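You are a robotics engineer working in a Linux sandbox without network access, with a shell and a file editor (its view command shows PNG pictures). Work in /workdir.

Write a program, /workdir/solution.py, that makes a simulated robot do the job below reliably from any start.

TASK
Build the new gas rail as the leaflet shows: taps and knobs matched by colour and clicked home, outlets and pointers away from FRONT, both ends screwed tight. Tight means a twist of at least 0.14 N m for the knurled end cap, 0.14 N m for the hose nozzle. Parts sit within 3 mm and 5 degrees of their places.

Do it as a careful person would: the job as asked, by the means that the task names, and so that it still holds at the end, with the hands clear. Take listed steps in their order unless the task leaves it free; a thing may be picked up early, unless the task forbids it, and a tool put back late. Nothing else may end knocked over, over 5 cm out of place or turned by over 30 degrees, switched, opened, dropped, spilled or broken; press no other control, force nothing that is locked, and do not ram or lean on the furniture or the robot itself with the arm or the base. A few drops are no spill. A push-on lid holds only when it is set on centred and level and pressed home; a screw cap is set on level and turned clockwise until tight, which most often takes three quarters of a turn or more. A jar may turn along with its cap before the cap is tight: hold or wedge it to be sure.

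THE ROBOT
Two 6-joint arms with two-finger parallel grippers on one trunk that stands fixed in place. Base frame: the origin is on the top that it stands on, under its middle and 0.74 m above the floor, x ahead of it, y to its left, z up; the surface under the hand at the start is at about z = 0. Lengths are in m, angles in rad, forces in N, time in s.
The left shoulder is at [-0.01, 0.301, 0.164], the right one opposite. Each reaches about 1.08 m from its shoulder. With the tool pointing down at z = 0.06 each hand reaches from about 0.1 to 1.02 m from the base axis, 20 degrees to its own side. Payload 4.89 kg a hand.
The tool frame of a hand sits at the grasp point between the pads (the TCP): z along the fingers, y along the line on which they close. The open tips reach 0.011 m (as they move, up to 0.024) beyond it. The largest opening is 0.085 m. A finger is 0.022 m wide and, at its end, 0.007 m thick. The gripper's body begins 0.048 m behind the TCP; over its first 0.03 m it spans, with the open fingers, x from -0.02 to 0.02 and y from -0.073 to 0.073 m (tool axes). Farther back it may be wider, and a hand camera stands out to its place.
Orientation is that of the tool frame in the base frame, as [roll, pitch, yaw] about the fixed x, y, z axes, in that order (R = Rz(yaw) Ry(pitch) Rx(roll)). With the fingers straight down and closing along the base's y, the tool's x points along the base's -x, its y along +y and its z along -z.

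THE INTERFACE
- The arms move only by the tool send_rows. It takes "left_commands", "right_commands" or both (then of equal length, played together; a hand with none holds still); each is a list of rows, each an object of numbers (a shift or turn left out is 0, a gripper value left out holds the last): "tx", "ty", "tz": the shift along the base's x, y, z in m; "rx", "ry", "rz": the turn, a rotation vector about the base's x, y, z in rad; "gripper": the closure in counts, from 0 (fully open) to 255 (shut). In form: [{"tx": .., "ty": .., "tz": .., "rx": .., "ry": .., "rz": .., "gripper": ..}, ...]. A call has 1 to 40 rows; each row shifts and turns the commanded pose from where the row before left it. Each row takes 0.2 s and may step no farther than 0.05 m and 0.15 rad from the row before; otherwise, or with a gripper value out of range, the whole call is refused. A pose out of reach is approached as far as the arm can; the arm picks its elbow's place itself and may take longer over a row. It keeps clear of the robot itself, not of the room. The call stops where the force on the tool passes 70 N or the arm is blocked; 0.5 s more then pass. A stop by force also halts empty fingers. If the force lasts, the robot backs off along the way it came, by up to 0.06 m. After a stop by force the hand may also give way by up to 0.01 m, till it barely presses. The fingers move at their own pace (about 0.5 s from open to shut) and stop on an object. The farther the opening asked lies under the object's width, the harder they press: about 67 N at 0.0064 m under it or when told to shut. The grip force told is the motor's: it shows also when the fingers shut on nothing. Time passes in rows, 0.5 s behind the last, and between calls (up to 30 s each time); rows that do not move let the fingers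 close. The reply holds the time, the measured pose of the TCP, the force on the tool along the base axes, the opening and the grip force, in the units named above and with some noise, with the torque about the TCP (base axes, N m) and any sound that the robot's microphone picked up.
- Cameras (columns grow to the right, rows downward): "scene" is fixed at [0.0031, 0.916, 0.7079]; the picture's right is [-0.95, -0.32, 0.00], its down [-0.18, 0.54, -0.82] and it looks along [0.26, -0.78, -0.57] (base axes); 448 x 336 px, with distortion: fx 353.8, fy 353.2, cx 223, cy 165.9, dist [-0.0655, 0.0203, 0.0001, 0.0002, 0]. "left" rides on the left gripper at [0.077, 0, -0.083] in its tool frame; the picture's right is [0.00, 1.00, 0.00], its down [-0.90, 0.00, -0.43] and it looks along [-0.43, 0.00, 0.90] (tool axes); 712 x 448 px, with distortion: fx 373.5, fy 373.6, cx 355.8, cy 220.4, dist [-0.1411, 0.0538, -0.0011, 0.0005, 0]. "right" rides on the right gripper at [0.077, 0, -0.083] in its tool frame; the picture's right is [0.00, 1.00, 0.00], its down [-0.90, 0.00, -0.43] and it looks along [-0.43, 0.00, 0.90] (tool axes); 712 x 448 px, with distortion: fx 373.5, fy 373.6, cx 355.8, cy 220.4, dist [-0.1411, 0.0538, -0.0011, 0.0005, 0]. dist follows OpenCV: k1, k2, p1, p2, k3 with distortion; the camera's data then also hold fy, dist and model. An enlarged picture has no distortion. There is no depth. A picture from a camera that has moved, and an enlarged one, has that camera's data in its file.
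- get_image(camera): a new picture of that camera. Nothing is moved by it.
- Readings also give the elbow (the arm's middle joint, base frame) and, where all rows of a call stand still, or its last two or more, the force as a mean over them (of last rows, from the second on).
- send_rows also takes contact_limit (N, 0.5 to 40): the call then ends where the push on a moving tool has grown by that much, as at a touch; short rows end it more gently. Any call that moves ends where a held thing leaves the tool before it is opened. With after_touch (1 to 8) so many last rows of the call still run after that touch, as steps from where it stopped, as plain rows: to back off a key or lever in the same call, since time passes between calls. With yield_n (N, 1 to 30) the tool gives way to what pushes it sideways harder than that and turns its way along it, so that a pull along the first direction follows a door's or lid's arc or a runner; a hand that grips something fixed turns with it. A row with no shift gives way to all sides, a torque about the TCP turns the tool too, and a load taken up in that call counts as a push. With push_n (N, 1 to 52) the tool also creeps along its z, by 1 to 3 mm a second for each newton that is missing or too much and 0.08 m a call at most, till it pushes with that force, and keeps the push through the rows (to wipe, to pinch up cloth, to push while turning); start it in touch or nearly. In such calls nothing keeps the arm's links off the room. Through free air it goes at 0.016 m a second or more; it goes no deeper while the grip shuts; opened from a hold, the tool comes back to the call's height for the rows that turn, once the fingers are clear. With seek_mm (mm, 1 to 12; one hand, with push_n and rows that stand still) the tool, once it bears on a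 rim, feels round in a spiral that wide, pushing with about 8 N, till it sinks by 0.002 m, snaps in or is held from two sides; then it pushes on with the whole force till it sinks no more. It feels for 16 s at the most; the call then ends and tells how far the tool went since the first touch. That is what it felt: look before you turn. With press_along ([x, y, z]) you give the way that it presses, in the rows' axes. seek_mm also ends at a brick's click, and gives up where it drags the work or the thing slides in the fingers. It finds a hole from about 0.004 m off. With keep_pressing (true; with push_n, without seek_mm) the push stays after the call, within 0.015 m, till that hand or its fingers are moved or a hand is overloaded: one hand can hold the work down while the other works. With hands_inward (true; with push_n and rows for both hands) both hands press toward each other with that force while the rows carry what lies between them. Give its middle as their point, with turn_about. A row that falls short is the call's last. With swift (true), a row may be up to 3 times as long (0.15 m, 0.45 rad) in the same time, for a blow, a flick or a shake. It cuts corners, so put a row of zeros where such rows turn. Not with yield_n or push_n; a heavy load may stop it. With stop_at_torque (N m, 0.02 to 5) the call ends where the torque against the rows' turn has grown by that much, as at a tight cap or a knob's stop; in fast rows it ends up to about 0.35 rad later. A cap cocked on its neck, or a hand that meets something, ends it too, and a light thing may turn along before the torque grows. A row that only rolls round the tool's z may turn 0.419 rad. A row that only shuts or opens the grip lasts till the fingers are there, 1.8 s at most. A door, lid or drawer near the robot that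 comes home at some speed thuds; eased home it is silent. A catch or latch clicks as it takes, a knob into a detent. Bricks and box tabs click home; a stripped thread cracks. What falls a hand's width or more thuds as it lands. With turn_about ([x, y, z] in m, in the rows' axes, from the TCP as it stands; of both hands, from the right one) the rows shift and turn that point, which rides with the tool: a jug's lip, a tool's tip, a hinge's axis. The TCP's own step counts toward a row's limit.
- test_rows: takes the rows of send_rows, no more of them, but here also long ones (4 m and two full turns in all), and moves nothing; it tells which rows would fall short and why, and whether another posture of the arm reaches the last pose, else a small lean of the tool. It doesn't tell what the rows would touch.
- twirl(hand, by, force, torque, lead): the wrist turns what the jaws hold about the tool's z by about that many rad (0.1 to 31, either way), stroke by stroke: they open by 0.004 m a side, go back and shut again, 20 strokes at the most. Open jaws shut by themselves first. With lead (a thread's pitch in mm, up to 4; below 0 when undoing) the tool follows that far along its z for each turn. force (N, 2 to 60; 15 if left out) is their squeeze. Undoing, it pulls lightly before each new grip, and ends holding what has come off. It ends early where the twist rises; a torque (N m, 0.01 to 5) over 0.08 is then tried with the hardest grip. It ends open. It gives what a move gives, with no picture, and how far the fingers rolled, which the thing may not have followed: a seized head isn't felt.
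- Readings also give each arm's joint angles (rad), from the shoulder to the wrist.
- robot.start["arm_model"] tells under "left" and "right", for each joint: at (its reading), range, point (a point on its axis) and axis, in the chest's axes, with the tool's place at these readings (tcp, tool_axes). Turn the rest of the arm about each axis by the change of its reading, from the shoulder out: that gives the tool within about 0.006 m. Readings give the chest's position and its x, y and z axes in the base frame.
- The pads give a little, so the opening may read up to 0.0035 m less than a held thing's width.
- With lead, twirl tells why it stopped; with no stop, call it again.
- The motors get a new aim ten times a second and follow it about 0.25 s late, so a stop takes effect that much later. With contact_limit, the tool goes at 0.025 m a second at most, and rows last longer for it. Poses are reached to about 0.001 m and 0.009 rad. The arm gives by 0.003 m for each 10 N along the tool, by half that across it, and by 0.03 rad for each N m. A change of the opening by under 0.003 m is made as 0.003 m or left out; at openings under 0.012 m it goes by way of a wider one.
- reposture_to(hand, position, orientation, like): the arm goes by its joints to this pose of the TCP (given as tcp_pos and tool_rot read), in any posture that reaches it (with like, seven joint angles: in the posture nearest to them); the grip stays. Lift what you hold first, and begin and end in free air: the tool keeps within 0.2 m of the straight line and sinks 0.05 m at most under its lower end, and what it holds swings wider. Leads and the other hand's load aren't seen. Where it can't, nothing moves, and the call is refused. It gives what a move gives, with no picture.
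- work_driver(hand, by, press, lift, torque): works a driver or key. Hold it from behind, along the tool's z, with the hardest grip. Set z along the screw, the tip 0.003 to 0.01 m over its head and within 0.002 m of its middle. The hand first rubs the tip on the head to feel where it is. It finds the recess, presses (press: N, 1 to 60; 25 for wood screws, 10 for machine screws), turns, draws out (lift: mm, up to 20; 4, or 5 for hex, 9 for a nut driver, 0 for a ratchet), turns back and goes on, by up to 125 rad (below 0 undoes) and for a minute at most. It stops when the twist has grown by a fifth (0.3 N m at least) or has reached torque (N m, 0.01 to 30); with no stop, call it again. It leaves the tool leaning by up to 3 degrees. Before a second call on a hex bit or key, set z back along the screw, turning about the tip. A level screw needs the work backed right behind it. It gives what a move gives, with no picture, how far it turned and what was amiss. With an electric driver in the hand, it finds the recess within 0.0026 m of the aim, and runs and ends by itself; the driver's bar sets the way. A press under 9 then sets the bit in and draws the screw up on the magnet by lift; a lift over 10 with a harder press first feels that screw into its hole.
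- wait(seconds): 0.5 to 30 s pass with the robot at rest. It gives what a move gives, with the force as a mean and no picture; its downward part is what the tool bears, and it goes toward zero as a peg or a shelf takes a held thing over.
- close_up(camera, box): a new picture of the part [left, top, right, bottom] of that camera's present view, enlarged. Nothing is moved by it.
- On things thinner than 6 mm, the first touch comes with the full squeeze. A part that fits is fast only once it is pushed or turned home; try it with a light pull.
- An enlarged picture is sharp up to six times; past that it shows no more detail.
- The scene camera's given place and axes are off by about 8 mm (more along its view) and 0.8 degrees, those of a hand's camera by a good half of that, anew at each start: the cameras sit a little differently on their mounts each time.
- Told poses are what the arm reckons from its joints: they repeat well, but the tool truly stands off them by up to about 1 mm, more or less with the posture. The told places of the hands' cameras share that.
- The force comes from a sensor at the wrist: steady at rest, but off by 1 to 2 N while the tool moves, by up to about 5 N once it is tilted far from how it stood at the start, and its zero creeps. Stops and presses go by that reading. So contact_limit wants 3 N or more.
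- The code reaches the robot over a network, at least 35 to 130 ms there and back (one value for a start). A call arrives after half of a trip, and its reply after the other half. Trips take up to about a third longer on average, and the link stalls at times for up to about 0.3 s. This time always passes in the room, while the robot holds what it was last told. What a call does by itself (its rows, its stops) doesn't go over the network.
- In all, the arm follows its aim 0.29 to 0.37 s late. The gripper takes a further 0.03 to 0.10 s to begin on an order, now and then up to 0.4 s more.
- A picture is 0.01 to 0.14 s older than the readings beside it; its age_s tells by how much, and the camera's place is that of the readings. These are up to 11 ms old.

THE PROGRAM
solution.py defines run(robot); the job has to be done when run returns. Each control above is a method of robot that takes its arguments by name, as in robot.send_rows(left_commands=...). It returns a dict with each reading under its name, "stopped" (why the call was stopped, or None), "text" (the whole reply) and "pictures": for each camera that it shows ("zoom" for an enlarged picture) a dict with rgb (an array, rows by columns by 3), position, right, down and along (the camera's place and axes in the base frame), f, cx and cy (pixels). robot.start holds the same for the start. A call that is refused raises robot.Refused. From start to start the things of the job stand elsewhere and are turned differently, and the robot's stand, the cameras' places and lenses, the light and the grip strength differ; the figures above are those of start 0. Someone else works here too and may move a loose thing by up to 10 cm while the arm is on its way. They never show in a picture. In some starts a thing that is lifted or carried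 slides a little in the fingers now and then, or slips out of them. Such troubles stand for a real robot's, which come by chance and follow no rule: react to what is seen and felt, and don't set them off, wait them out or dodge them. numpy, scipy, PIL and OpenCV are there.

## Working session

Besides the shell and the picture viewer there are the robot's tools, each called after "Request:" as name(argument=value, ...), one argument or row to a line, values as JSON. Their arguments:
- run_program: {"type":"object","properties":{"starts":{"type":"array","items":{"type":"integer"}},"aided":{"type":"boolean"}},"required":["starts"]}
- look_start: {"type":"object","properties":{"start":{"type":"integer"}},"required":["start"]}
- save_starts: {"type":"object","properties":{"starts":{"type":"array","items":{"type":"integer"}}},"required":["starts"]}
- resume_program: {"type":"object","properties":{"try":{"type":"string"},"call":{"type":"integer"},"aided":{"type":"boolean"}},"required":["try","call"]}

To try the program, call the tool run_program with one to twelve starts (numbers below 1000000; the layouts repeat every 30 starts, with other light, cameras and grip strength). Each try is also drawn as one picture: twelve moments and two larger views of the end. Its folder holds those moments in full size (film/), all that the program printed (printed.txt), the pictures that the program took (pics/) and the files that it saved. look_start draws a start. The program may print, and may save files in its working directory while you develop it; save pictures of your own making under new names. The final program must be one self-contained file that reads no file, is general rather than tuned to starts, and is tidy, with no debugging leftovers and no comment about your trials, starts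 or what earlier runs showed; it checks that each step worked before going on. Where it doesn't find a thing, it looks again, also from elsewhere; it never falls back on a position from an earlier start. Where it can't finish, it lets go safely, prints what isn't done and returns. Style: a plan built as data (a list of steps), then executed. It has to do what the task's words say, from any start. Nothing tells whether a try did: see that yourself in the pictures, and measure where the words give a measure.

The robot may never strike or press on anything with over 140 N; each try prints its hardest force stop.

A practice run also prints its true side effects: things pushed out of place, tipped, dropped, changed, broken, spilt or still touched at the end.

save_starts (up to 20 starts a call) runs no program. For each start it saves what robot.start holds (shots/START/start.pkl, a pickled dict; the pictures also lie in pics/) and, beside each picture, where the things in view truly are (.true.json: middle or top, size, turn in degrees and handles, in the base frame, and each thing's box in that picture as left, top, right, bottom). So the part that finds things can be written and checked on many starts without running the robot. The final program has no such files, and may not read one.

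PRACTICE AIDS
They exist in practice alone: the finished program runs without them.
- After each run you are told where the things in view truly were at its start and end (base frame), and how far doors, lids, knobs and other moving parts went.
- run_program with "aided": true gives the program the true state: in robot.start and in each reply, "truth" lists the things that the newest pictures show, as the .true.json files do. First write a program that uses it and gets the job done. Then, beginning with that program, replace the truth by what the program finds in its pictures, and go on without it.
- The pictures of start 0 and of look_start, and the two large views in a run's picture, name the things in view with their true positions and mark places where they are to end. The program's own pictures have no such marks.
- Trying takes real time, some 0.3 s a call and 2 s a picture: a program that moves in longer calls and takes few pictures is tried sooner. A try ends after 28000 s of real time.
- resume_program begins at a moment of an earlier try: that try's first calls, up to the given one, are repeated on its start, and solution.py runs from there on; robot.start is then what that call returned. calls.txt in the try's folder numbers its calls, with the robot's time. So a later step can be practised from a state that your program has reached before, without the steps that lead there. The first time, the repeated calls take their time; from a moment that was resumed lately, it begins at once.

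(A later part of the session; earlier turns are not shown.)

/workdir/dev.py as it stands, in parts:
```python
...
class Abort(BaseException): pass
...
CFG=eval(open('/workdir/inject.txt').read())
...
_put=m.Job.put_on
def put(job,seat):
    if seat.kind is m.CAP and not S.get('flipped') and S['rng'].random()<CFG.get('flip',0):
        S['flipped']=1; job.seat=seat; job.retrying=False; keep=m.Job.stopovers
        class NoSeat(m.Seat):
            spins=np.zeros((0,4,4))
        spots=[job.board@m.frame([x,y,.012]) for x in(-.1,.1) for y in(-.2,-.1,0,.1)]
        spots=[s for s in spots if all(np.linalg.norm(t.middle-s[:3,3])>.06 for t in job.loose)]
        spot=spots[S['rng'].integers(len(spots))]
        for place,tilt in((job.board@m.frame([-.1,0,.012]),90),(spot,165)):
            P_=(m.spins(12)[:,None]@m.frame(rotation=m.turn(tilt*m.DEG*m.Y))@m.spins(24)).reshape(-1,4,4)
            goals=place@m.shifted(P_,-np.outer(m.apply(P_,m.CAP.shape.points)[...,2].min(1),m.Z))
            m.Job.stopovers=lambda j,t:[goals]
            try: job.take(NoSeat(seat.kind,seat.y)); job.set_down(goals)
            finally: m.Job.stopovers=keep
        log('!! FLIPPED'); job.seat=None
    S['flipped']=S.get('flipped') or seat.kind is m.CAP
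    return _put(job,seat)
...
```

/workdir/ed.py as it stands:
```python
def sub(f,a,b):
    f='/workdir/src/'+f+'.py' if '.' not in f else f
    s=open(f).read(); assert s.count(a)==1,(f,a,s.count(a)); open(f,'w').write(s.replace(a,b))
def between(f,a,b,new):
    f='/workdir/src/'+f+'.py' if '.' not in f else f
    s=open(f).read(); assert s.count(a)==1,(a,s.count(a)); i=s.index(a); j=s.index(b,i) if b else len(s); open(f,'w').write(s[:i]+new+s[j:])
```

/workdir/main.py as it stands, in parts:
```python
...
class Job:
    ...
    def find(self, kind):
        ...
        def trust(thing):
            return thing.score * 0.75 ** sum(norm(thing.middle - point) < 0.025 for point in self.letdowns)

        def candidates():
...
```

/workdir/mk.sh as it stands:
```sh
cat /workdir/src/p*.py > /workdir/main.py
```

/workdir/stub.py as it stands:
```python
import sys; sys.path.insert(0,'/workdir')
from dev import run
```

```bash
cd /workdir; cp main.py solution.py; for r in runs/028*; do echo == $r; grep "!!\|GRIP end cap\|CAL" $r/log.txt | cut -c1-150; done
```

```text
== runs/028_start21
  40.9 #23   CAL 4 [323.7 -69.5   0. ] tilt0 z>-29 x>-0 0.13 [-3.5 -1.9  3.2] [-0.6  0.1  0.2] 2.7s
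  99.5 #64   CAL 4 [322.7 -69.4   0. ] tilt0 z>40 x>-0 0.13 [-3.4  1.8 12.4] [-0.  -0.4  0.2] 2.7s
 250.8 #165  !! Setback: there is no way to take the end cap
 312.3 #191   GRIP end cap right cost 1.5 lean 2 slant 1 open 42 tool [222.6 312.5  38.2] hold [-0.  -0.  15.4] [-0.02, -0.0, -1.0] stopover False 0.4
 319.9 #195   GRIP end cap right cost 1.0 lean 2 slant 1 open 42 tool [222.9 312.3  38.2] hold [-0.  -0.  15.4] [-0.01, -0.0, -1.0] stopover False 0.3
 749.0 #555  !! The gas rail is built.
 749.0 #555  !! cpu 128
== runs/028_start24
  38.8 #23   CAL 4 [372.5 129.1   0. ] tilt0 z>42 x>0 0.25 [-1.4  1.4 -8.7] [ 0.3  0.6 -0.3] 2.7s
  90.4 #59   CAL 4 [373.4 129.6   0. ] tilt0 z>-76 x>-0 0.19 [-1.3 -5.3 -0.9] [-0.1 -0.5  0.5] 2.9s
 224.6 #143  GRIP end cap left cost 3.0 lean 40 slant 40 open 42 tool [502.6 321.6  39.5] hold [ 0.1 -0.  21.4] [0.64, -0.0, -0.77] stopover 288 6.1s
 237.4 #146  !! Setback: there is no way to take the end cap
 266.1 #170   GRIP end cap left cost 0.3 lean 1 slant 0 open 42 tool [509.5 309.8  39. ] hold [-0.  -0.  15.4] [-0.01, -0.0, -1.0] stopover False 0.4s
 298.9 #174   GRIP end cap left cost 0.3 lean 0 slant 0 open 42 tool [508.9 310.4  39. ] hold [ 0.  -0.  15.4] [0.0, -0.0, -1.0] stopover False 0.2s
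 582.4 #391    !! DROP ignition switch [204.3 -67.4  95.8]
 586.8 #395  !! Setback: the ignition switch slipped out of the fingers
 688.8 #483    !! DROP blue knob [ 446.2 -204.9   80.2]
 693.1 #487  !! Setback: the blue knob slipped out of the fingers
 881.8 #625  !! The gas rail is built.
 881.8 #625  !! cpu 177
== runs/028_start27
  40.2 #23   CAL 4 [322.  31.   0.] tilt0 z>20 x>-0 0.19 [-1.7  1.6 -8.4] [-0.  -0.4  0.1] 2.6s
  97.2 #62   CAL 4 [321.6  30.6   0. ] tilt0 z>131 x>0 0.32 [ 0.  -4.3  8.5] [-0.1  0.1 -0.2] 2.9s
 236.2 #145  !! Setback: there is no way to take the end cap
 263.9 #164   GRIP end cap left cost 0.9 lean 10 slant 12 open 42 tool [318.5 415.9  37.5] hold [-4.  -0.  15.4] [0.21, -0.0, -0.98] stopover False 0.
 286.6 #168   GRIP end cap left cost 0.8 lean 10 slant 11 open 42 tool [318.3 414.6  37.5] hold [-4.  -0.  15.4] [0.18, -0.0, -0.98] stopover False 0.
 675.0 #466    !! DROP green knob [ 313.9 -256.7  135.4]
 679.3 #470  !! Setback: the green knob slipped out of the fingers
 807.4 #569  !! The gas rail is built.
 807.4 #569  !! cpu 139
== runs/028_start46
  40.1 #23   CAL 4 [371.2  31.    0. ] tilt0 z>44 x>0 0.37 [ 4.6  5.6 -2.3] [-0.   0.4  0.1] 2.6s
  97.0 #62   CAL 4 [371.3  30.5   0. ] tilt0 z>13 x>0 0.29 [-1.   0.5  3.1] [-0.1  0.2 -0.2] 2.9s
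 249.5 #148  !! Setback: there is no way to take the end cap
 296.5 #174   GRIP end cap left cost 0.3 lean 1 slant 0 open 42 tool [497.9 196.   37.9] hold [ 0.  -0.  15.4] [0.01, -0.0, -1.0] stopover False 0.3s
 329.4 #178   GRIP end cap left cost 0.3 lean 0 slant 1 open 42 tool [498.  195.9  38. ] hold [ 0.  -0.  15.4] [0.01, -0.0, -1.0] stopover False 0.2s
 613.5 #410    !! DROP ignition switch [398.9 -25.7 163.7]
 617.9 #414  !! Setback: the ignition switch slipped out of the fingers
 815.0 #569  !! The gas rail is built.
 815.0 #569  !! cpu 158
```

```bash
cd /workdir; python - <<'E'
from ed import *
sub('dev.py',"[-.1,0,.012]),90),(spot,165)","[-.1,0,.012]),68),(spot,160)")
sub('dev.py',"def put(job,seat):\n","def put(job,seat):\n    if seat.kind.family==CFG.get('until'): raise Abort()\n")
E
echo "dict(most=0,flip=1,until='tap')" > inject.txt; cp stub.py solution.py
```

```text
(no output)
```

Request:
run_program(
  starts=[21,24,27],
  aided=true,
)

```text
start 21: the program ran to its end; ended at 1269 s after 649 calls; force stops 0; side effects: none; picture: runs/029_start21/film.png
truly, at the start (base frame, m): ignition switch middle [0.415, -0.046, 0.018], turned -50.0 degrees; ignition switch middle [0.229, -0.218, 0.018], turned 11.0 degrees; ignition switch middle [0.177, -0.32, 0.018], turned 96.0 degrees; small gas tap middle [0.392, 0.188, 0.047], turned 0.0 degrees; small control knob middle [0.404, -0.385, 0.025], turned -98.0 degrees; medium gas tap middle [0.312, 0.188, 0.047], turned 0.0 degrees; medium control knob middle [0.312, -0.39, 0.025], turned -125.0 degrees; large gas tap middle [0.232, 0.188, 0.047], turned 0.0 degrees; large control knob middle [0.232, -0.39, 0.025], turned -80.0 degrees; knurled end cap middle [0.221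, 0.312, 0.023], turned -107.0 degrees; hose nozzle middle [0.442, 0.216, 0.026], turned -33.0 degrees; gas rail leaflet middle [0.591, 0.165, 0.133], turned -90.0 degrees; orange t-shirt middle [0.318, -0.578, 0.036], its own corners (two of the hem, then the upper outer ends) [[0.323, -0.657, 0.005], [0.314, -0.585, 0.005], [0.416, -0.529, 0.005], [0.241, -0.633, 0.005]], the middle of its top edge [0.341, -0.494, 0.009], 21% lying open; new gas manifold middle [0.322, -0.07, 0.051], turned -90.0 degrees; washing basket middle [0.327, -0.581, 0.04], turned 0.0 degrees; wok hob leaflet middle [0.591, -0.305, 0.133], turned -90.0 degrees
truly, at the end (base frame, m): ignition switch middle [0.415, -0.046, 0.018], turned -50.0 degrees; ignition switch middle [0.229, -0.218, 0.018], turned 11.0 degrees; ignition switch middle [0.177, -0.32, 0.018], turned 96.0 degrees; small gas tap middle [0.392, 0.188, 0.047], turned 0.0 degrees; small control knob middle [0.404, -0.385, 0.025], turned -98.0 degrees; medium gas tap middle [0.312, 0.188, 0.047], turned 0.0 degrees; medium control knob middle [0.312, -0.39, 0.025], turned -125.0 degrees; large gas tap middle [0.232, 0.188, 0.047], turned 0.0 degrees; large control knob middle [0.232, -0.39, 0.025], turned -80.0 degrees; knurled end cap middle [0.323, 0.07, 0.085], turned 2.0 degrees; hose nozzle middle [0.322, -0.21, 0.099], turned 5.0 degrees; new gas manifold middle [0.322, -0.07, 0.051], turned -90.0 degrees; gas rail work board middle [0.322, -0.07, 0.014], turned -90.0 degrees; gas rail leaflet middle [0.591, 0.165, 0.133], turned -90.0 degrees; checked tea towel middle [0.355, 0.47, 0.021], its own corners [[0.211, 0.47, 0.001], [0.367, 0.406, 0.001], [0.453, 0.535, 0.001], [0.318, 0.513, 0.004]], 22% lying open
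truly, parts that move: brown carton right wall turns from 90 (shut) to 0 (open) degrees: 2 at the start, 2 to 2 on the way, 2 at the end; brown carton back top flap turns from 90 (shut) to 0 (open) degrees: 0 at the start, 0 to 0 on the way, 0 at the end; brown carton back wall turns from 90 (shut) to 0 (open) degrees: 178 at the start, 178 to 178 on the way, 178 at the end; brown carton right bottom flap turns from 90 (shut) to 0 (open) degrees: -0 at the start, -0 to -0 on the way, -0 at the end
126 Setback: the fingers did not close on the hose nozzle
348 Setback: there is no way to take the end cap
ABORT

start 24: the program ran to its end; ended at 485 s after 294 calls; force stops 0; side effects: none; picture: runs/029_start24/film.png
truly, at the start (base frame, m): ignition switch middle [0.497, 0.082, 0.018], turned -167.0 degrees; ignition switch middle [0.321, -0.072, 0.018], turned 48.0 degrees; small gas tap middle [0.442, 0.388, 0.047], turned 0.0 degrees; small control knob middle [0.446, -0.203, 0.025], turned 74.0 degrees; medium gas tap middle [0.362, 0.388, 0.047], turned 0.0 degrees; medium control knob middle [0.362, -0.19, 0.025], turned -125.0 degrees; large gas tap middle [0.282, 0.388, 0.047], turned 0.0 degrees; large control knob middle [0.282, -0.19, 0.025], turned -80.0 degrees; knurled end cap middle [0.508, 0.311, 0.023], turned 129.0 degrees; hose nozzle middle [0.459, 0.284, 0.026], turned 10.0 degrees; gas rail leaflet middle [0.641, 0.365, 0.133], turned -90.0 degrees; wok hob leaflet middle [0.641, -0.105, 0.133], turned -90.0 degrees; new gas manifold middle [0.372, 0.13, 0.051], turned -90.0 degrees; orange t-shirt middle [0.368, -0.378, 0.036], its own corners (two of the hem, then the upper outer ends) [[0.372, -0.457, 0.005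], [0.364, -0.385, 0.005], [0.466, -0.329, 0.005], [0.291, -0.433, 0.005]], the middle of its top edge [0.391, -0.294, 0.009], 21% lying open; gas rail work board middle [0.372, 0.13, 0.014], turned -90.0 degrees; washing basket middle [0.377, -0.381, 0.04], turned 0.0 degrees
truly, at the end (base frame, m): ignition switch middle [0.497, 0.082, 0.018], turned -167.0 degrees; ignition switch middle [0.321, -0.072, 0.018], turned 48.0 degrees; small gas tap middle [0.442, 0.388, 0.047], turned 0.0 degrees; small control knob middle [0.446, -0.203, 0.025], turned 74.0 degrees; medium gas tap middle [0.362, 0.388, 0.047], turned 0.0 degrees; medium control knob middle [0.362, -0.19, 0.025], turned -125.0 degrees; large gas tap middle [0.282, 0.388, 0.047], turned 0.0 degrees; large control knob middle [0.282, -0.19, 0.025], turned -80.0 degrees; knurled end cap middle [0.373, 0.27, 0.085], turned -139.0 degrees; hose nozzle middle [0.372, -0.01, 0.099], turned 50.0 degrees; new gas manifold middle [0.372, 0.13, 0.051], turned -90.0 degrees; gas rail work board middle [0.372, 0.13, 0.014], turned -90.0 degrees; gas rail leaflet middle [0.641, 0.365, 0.133], turned -90.0 degrees; checked tea towel middle [0.405, 0.67, 0.021], its own corners [[0.261, 0.67, 0.001], [0.417, 0.606, 0.001], [0.503, 0.734, 0.001], [0.368, 0.713, 0.004]], 22% lying open
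ABORT

start 27: the program ran to its end; ended at 384 s after 241 calls; force stops 0; side effects: none; picture: runs/029_start27/film.png
truly, at the start (base frame, m): ignition switch middle [0.332, -0.33, 0.018], turned -88.0 degrees; ignition switch middle [0.205, -0.113, 0.018], turned -162.0 degrees; ignition switch middle [0.23, -0.178, 0.018], turned 32.0 degrees; small gas tap middle [0.392, 0.288, 0.047], turned 0.0 degrees; small control knob middle [0.382, -0.282, 0.025], turned 74.0 degrees; medium gas tap middle [0.312, 0.288, 0.047], turned 0.0 degrees; medium control knob middle [0.3, -0.28, 0.025], turned 173.0 degrees; large control knob middle [0.232, -0.29, 0.025], turned -80.0 degrees; knurled end cap middle [0.319, 0.414, 0.023], turned 99.0 degrees; hose nozzle middle [0.406, 0.172, 0.026], turned -77.0 degrees; orange t-shirt middle [0.318, -0.478, 0.036], its own corners (two of the hem, then the upper outer ends) [[0.322, -0.557, 0.005], [0.314, -0.485, 0.005], [0.416, -0.429, 0.005], [0.241, -0.533, 0.005]], the middle of its top edge [0.341, -0.394, 0.009], 21% lying open; washing basket middle [0.327, -0.481, 0.04], turned 0.0 degrees; gas rail leaflet middle [0.593, 0.274, 0.133], turned -89.0 degrees; checked tea towel middle [0.355, 0.57, 0.021], its own corners [[0.211, 0.57, 0.001], [0.367, 0.506, 0.001], [0.453, 0.635, 0.001], [0.317, 0.613, 0.004]], 22% lying open; wok hob leaflet middle [0.591, -0.205, 0.133], turned -90.0 degrees
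truly, at the end (base frame, m): ignition switch middle [0.332, -0.33, 0.018], turned -88.0 degrees; ignition switch middle [0.205, -0.113, 0.018], turned -162.0 degrees; ignition switch middle [0.23, -0.178, 0.018], turned 32.0 degrees; small gas tap middle [0.392, 0.288, 0.047], turned 0.0 degrees; small control knob middle [0.382, -0.282, 0.025], turned 74.0 degrees; medium gas tap middle [0.312, 0.288, 0.047], turned 0.0 degrees; medium control knob middle [0.3, -0.28, 0.025], turned 173.0 degrees; large gas tap middle [0.232, 0.288, 0.047], turned 0.0 degrees; large control knob middle [0.232, -0.29, 0.025], turned -80.0 degrees; knurled end cap middle [0.321, 0.171, 0.085], turned 81.0 degrees; hose nozzle middle [0.321, -0.109, 0.099], turned 97.0 degrees; new gas manifold middle [0.321, 0.031, 0.051], turned -90.0 degrees; gas rail work board middle [0.322, 0.03, 0.014], turned -90.0 degrees; gas rail leaflet middle [0.593, 0.274, 0.133], turned -89.0 degrees; checked tea towel middle [0.355, 0.57, 0.021], its own corners [[0.211, 0.57, 0.001], [0.367, 0.506, 0.001], [0.453, 0.635, 0.001], [0.317, 0.613, 0.004]], 22% lying open
242 Setback: the fingers did not close on the end cap
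ABORT
```

```bash
cd /workdir; cp main.py solution.py; for r in runs/029*; do echo == $r; grep "!!\|GRIP end cap\|STUDY" $r/log.txt | cut -c1-175 | sed 's/tool.*stopover/stopover/'; done
```

```text
== runs/029_start21
 125.9 #97  !! Setback: the fingers did not close on the hose nozzle
 150.2 #122    STUDY hose nozzle 0.66 [362.3 278.6  28.4] tilt108 z>-40 x>-120 o048 o049 o050 TRUE hose nozzle [ 8.7 -9.6 -4.4] y-138.0 t107 15.4s
 206.9 #152    STUDY hose nozzle 0.72 [221.6 -68.3  22.2] tilt1 z>-72 x>-154 o053 o054 o055 TRUE hose nozzle [-1.6 -0.7 13.8] y-5.0 t0 15.5s
 318.7 #214  GRIP end cap right cost 1.9 lean 10 slant 10 open 42 stopover 288 3.2s
 326.2 #218  GRIP end cap right cost 1.3 lean 10 slant 10 open 42 stopover 288 1.5s
 347.9 #234  !! Setback: there is no way to take the end cap
 374.3 #261    STUDY end cap 0.49 [217.6 -54.   25.1] tilt87 z>92 x>-126 o073 o074 o075 TRUE knurled end  [-2.6 -0.  -0.1] y-171.0 t87 12.1s
 406.0 #280    STUDY end cap 0.13 [ 31.9 -25.1  11.2] tilt91 z>-47 x>-46 o083 o084 o085 JUNK 11.0s
 406.0 #280    STUDY end cap 0.27 [ 14.4 -20.3  16.9] tilt66 z>78 x>-102 o086 o087 o088 JUNK 11.6s
 439.1 #289    STUDY end cap 0.52 [217.6 -53.9  25.2] tilt87 z>92 x>-85 o089 o090 o091 TRUE knurled end  [-2.6 -0.1 -0.2] y-171.0 t87 11.7s
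 458.7 #298    STUDY end cap 0.20 [ 522.  -132.1   14.9] tilt18 z>-173 x>16 o092 o093 o094 JUNK 12.3s
 458.7 #298    STUDY end cap 0.27 [498.2 -64.2  27.5] tilt66 z>78 x>-102 o095 o096 o097 JUNK 12.1s
 499.5 #318    STUDY end cap 0.26 [ 513.5 -295.7   15.6] tilt30 z>152 x>-39 o106 o107 o108 JUNK 11.8s
 499.5 #318    STUDY end cap 0.30 [ 502.1 -238.1   24.6] tilt68 z>81 x>-101 o109 o110 o111 JUNK 12.9s
 538.7 #335    STUDY end cap 0.17 [ 510.  -161.6   14.7] tilt9 z>82 x>-106 o117 o118 o119 JUNK 12.2s
 538.7 #335    STUDY end cap 0.27 [498.2 -84.8  16.3] tilt66 z>78 x>-102 o120 o121 o122 JUNK 12.5s
 574.1 #349    STUDY end cap 0.14 [507.5 -31.3  16.1] tilt19 z>-144 x>31 o125 o126 o127 JUNK 11.4s
 574.1 #349    STUDY end cap 0.26 [502.   14.3  15.1] tilt66 z>79 x>-101 o128 o129 o130 JUNK 11.6s
 615.7 #369    STUDY end cap 0.15 [ 166.2 -497.8   14.3] tilt13 z>92 x>-75 o139 o140 o141 JUNK 14.1s
 615.7 #369    STUDY end cap 0.11 [ 166.2 -494.2   15. ] tilt12 z>-90 x>88 o142 o143 o144 JUNK 14.0s
 649.7 #377    STUDY end cap 0.12 [  28.2 -329.2   15. ] tilt23 z>124 x>-60 o145 o146 JUNK 7.7s
 649.7 #377    STUDY end cap 0.14 [  49.1 -327.1   15.5] tilt28 z>50 x>-131 o147 o148 JUNK 7.9s
 679.5 #395    STUDY end cap 0.12 [506.   28.2  15.8] tilt44 z>108 x>-74 o155 o156 o157 JUNK 13.3s
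 679.5 #395    STUDY end cap 0.29 [499.4  84.4  28.2] tilt66 z>78 x>-103 o158 o159 o160 JUNK 12.7s
 713.1 #404    STUDY end cap 0.18 [322.8 -71.9  35.6] tilt86 z>-0 x>180 o161 o162 o163 TRUE new gas mani [-0.8  1.9 15.4] y-90.0 t0 12.3s
 713.1 #404    STUDY end cap 0.11 [ 297.6 -106.4   40.8] tilt46 z>-89 x>90 o164 o165 o166 JUNK 12.8s
 751.8 #421    STUDY end cap 0.21 [ 507.5 -455.5   14.4] tilt18 z>167 x>-40 o172 o173 o174 JUNK 12.4s
 751.8 #421    STUDY end cap 0.26 [ 499.6 -385.    17.9] tilt66 z>79 x>-101 o175 o176 o177 JUNK 12.5s
 784.6 #430    STUDY end cap 0.27 [ 513.4 -194.4   15.1] tilt31 z>152 x>-66 o178 o179 o180 JUNK 12.1s
 784.6 #430    STUDY end cap 0.26 [ 498.4 -115.1   17.3] tilt66 z>78 x>-102 o181 o182 o183 JUNK 12.6s
 824.0 #448    STUDY end cap 0.16 [507.6 -21.6  13.6] tilt18 z>160 x>-15 o189 o190 o191 JUNK 12.5s
 824.0 #448    STUDY end cap 0.26 [502.2  61.3  15.1] tilt66 z>78 x>-102 o192 o193 o194 JUNK 14.0s
 874.7 #464    STUDY end cap 0.06 [365.5 349.2  14.5] tilt29 z>154 x>-29 o195 o196 o197 JUNK 11.5s
 874.7 #464    STUDY end cap 0.11 [325.4 411.4  15.8] tilt16 z>-25 x>171 o198 o199 o200 JUNK 11.5s
 918.5 #488    STUDY end cap 0.00 [ 10.3 144.6  11.5] tilt40 z>67 x>53 o211 o212 o213 JUNK 12.4s
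 918.5 #488    STUDY end cap 0.00 [ 10.3 144.6  11.5] tilt40 z>67 x>53 o214 o215 o216 JUNK 10.6s
 973.5 #519    STUDY end cap 0.34 [ 507.5 -393.8   15.5] tilt18 z>-147 x>25 o225 o226 o227 JUNK 11.5s
 973.5 #519    STUDY end cap 0.26 [ 487.3 -459.1   17.2] tilt66 z>78 x>-102 o228 o229 o230 JUNK 12.2s
1025.1 #536    STUDY end cap 0.20 [   9.1 -372.5   15.3] tilt48 z>56 x>-117 o231 o232 o233 JUNK 11.9s
1025.1 #536    STUDY end cap 0.17 [  51.8 -329.5   14.6] tilt79 z>-113 x>69 o234 o235 o236 JUNK 11.4s
1068.7 #557    STUDY end cap 0.19 [511.2 181.9  15. ] tilt144 z>42 x>46 o246 o247 o248 JUNK 13.6s
1068.7 #557    STUDY end cap 0.19 [512.1 182.2  15.3] tilt161 z>68 x>76 o249 o250 o251 JUNK 12.5s
1107.8 #568    STUDY end cap 0.13 [156.  301.9  13.2] tilt14 z>79 x>-102 o252 o253 o254 JUNK 13.4s
1107.8 #568    STUDY end cap 0.10 [182.5 335.9  31.3] tilt48 z>88 x>-91 o255 o256 o257 JUNK 13.4s
1151.8 #580   GRIP end cap right cost 2.2 lean 30 slant 57 open 42 stopover False 0.2s
1170.6 #592    STUDY end cap 0.53 [217.4 -54.   24.9] tilt87 z>91 x>-139 o261 o262 o263 TRUE knurled end  [-2.4  0.   0.1] y-171.0 t87 12.0s
1170.6 #593   GRIP end cap right cost 2.2 lean 30 slant 57 open 42 stopover False 0.2s
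1187.7 #597   GRIP end cap right cost 2.1 lean 30 slant 57 open 42 stopover False 0.1s
1268.3 #649  !! ABORT
1268.3 #649  !! cpu 627
== runs/029_start24
 217.8 #146  GRIP end cap left cost 0.6 lean 10 slant 10 open 42 stopover 288 3.6s
 225.4 #150  GRIP end cap left cost 0.6 lean 10 slant 10 open 42 stopover 288 1.6s
 267.6 #173  GRIP end cap right cost 4.8 lean 40 slant 108 open 42 stopover 288 2.4s
 284.0 #185   STUDY end cap 0.48 [269.9 114.8  24.5] tilt88 z>-90 x>45 o047 o048 o049 TRUE knurled end  [-0.9  1.2  0.5] y1.0 t87 12.7s
 284.0 #186  GRIP end cap right cost 4.1 lean 20 slant 108 open 42 stopover 288 0.8s
 301.8 #190  GRIP end cap right cost 6.0 lean 40 slant 127 open 42 stopover 288 0.8s
 325.1 #206  !! FLIPPED
 325.1 #207   GRIP end cap right cost 5.1 lean 50 slant 110 open 42 stopover 288 9.0s
 348.5 #221    STUDY end cap 0.63 [274.3 220.3  24.2] tilt177 z>26 x>-148 o053 o054 o055 TRUE knurled end  [-1.3  0.7 -1.2] y-27.0 t180 11.9s
 348.5 #222   GRIP end cap right cost 9.0 lean 40 slant 138 open 42 stopover 288 5.0s
 391.5 #238   GRIP end cap right cost 2.6 lean 30 slant 74 open 42 stopover 288 1.6s
 399.2 #243   GRIP end cap right cost 2.3 lean 30 slant 59 open 42 stopover False 0.1s
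 484.3 #294  !! ABORT
 484.3 #294  !! cpu 90
== runs/029_start27
 222.4 #144  GRIP end cap left cost 1.4 lean 10 slant 10 open 42 stopover 288 4.0s
 234.5 #148  GRIP end cap left cost 1.4 lean 10 slant 10 open 42 stopover 288 1.6s
 242.1 #152  !! Setback: the fingers did not close on the end cap
 272.4 #179    STUDY end cap 0.61 [251.1 350.5  22.1] tilt3 z>-149 x>-1 o052 o053 o054 TRUE knurled end  [-0.1 -1.5  0.9] y94.0 t0 12.7s
 299.5 #186   GRIP end cap right cost 1.4 lean 2 slant 3 open 42 stopover False 0.3s
 307.2 #190   GRIP end cap right cost 0.9 lean 2 slant 2 open 42 stopover False 0.1s
 383.7 #241  !! ABORT
 383.7 #241  !! cpu 64
```

```bash
cd /workdir; python - <<'E'
from ed import *
sub('p6_job',"""            return thing.score * 0.75 ** sum(norm(thing.middle - point) < 0.025 for point in self.letdowns)
""","""            letdowns = sum(norm(thing.middle - point) < 0.025 for point in self.letdowns)
            return thing.score * 0.75 ** max(0, letdowns - 1)
""")
E
sh mk.sh; cp main.py solution.py; python -c "import solution; print(len(solution.PLAN))"; awk 'length>120' solution.py | wc -l; diff fallback_v3.py solution.py; python -m pyflakes solution.py 2>&1 | head
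```

```text
14
0
804c804,805
<         pose = slide(view, shape, place(best), reach, reach / 8)[1]
---
>         guesses = shifted(place(best), np.outer(np.linspace(-reach, reach, 7) * MM, view.pose[:3, 2]))
>         _, pose = max((slide(view, shape, guess, reach, reach / 8) for guess in guesses), key=itemgetter(0))
815c816
<     for reach, reaches in ((20, (5, 4, 3, 2, 2, 1.5, 1, 1)), (4, (2, 1.5, 1, 1)), (1, (1, 0.7, 0.5))):
---
>     for reach, reaches in ((20, (5, 4, 3, 2, 2, 1.5, 1, 1)), (7, (2, 1.5, 1, 1)), (1, (1, 0.7, 0.5))):
1292,1293c1293,1295
<         self.rail, misfit = calibrate(views, self.rail, arm.picture(), arm.pose)
<         if len(views) < 4 or misfit > 1:
---
>         own_view = arm.picture()
>         self.rail, misfit = calibrate(views, self.rail, own_view, arm.pose)
>         if len(views) < 4 or misfit > 1 or score(own_view, PADS, arm.pose) < 0.58:
1326,1327c1328,1329
<         x, y, _ = apply(inv(self.board), point)
<         return x < 0.18 and -0.41 < y < 0.475 and point[0] > 0.02
---
>         x, y, z = apply(inv(self.board), point)
>         return x < 0.165 + 0.6 * z and -0.41 < y < 0.475 and point[0] > 0.02
1399c1401,1402
<             return thing.score * 0.75 ** sum(norm(thing.middle - point) < 0.025 for point in self.letdowns)
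---
>             letdowns = sum(norm(thing.middle - point) < 0.025 for point in self.letdowns)
>             return thing.score * 0.75 ** max(0, letdowns - 1)
1479c1482
<         yield laid(spins(4)[1::2], np.pi / 2)
---
>         yield laid(spins(12), 105 * DEG) if kind is CAP else laid(spins(4)[1::2], np.pi / 2)    # onto its side
python3.13: No module named pyflakes
```

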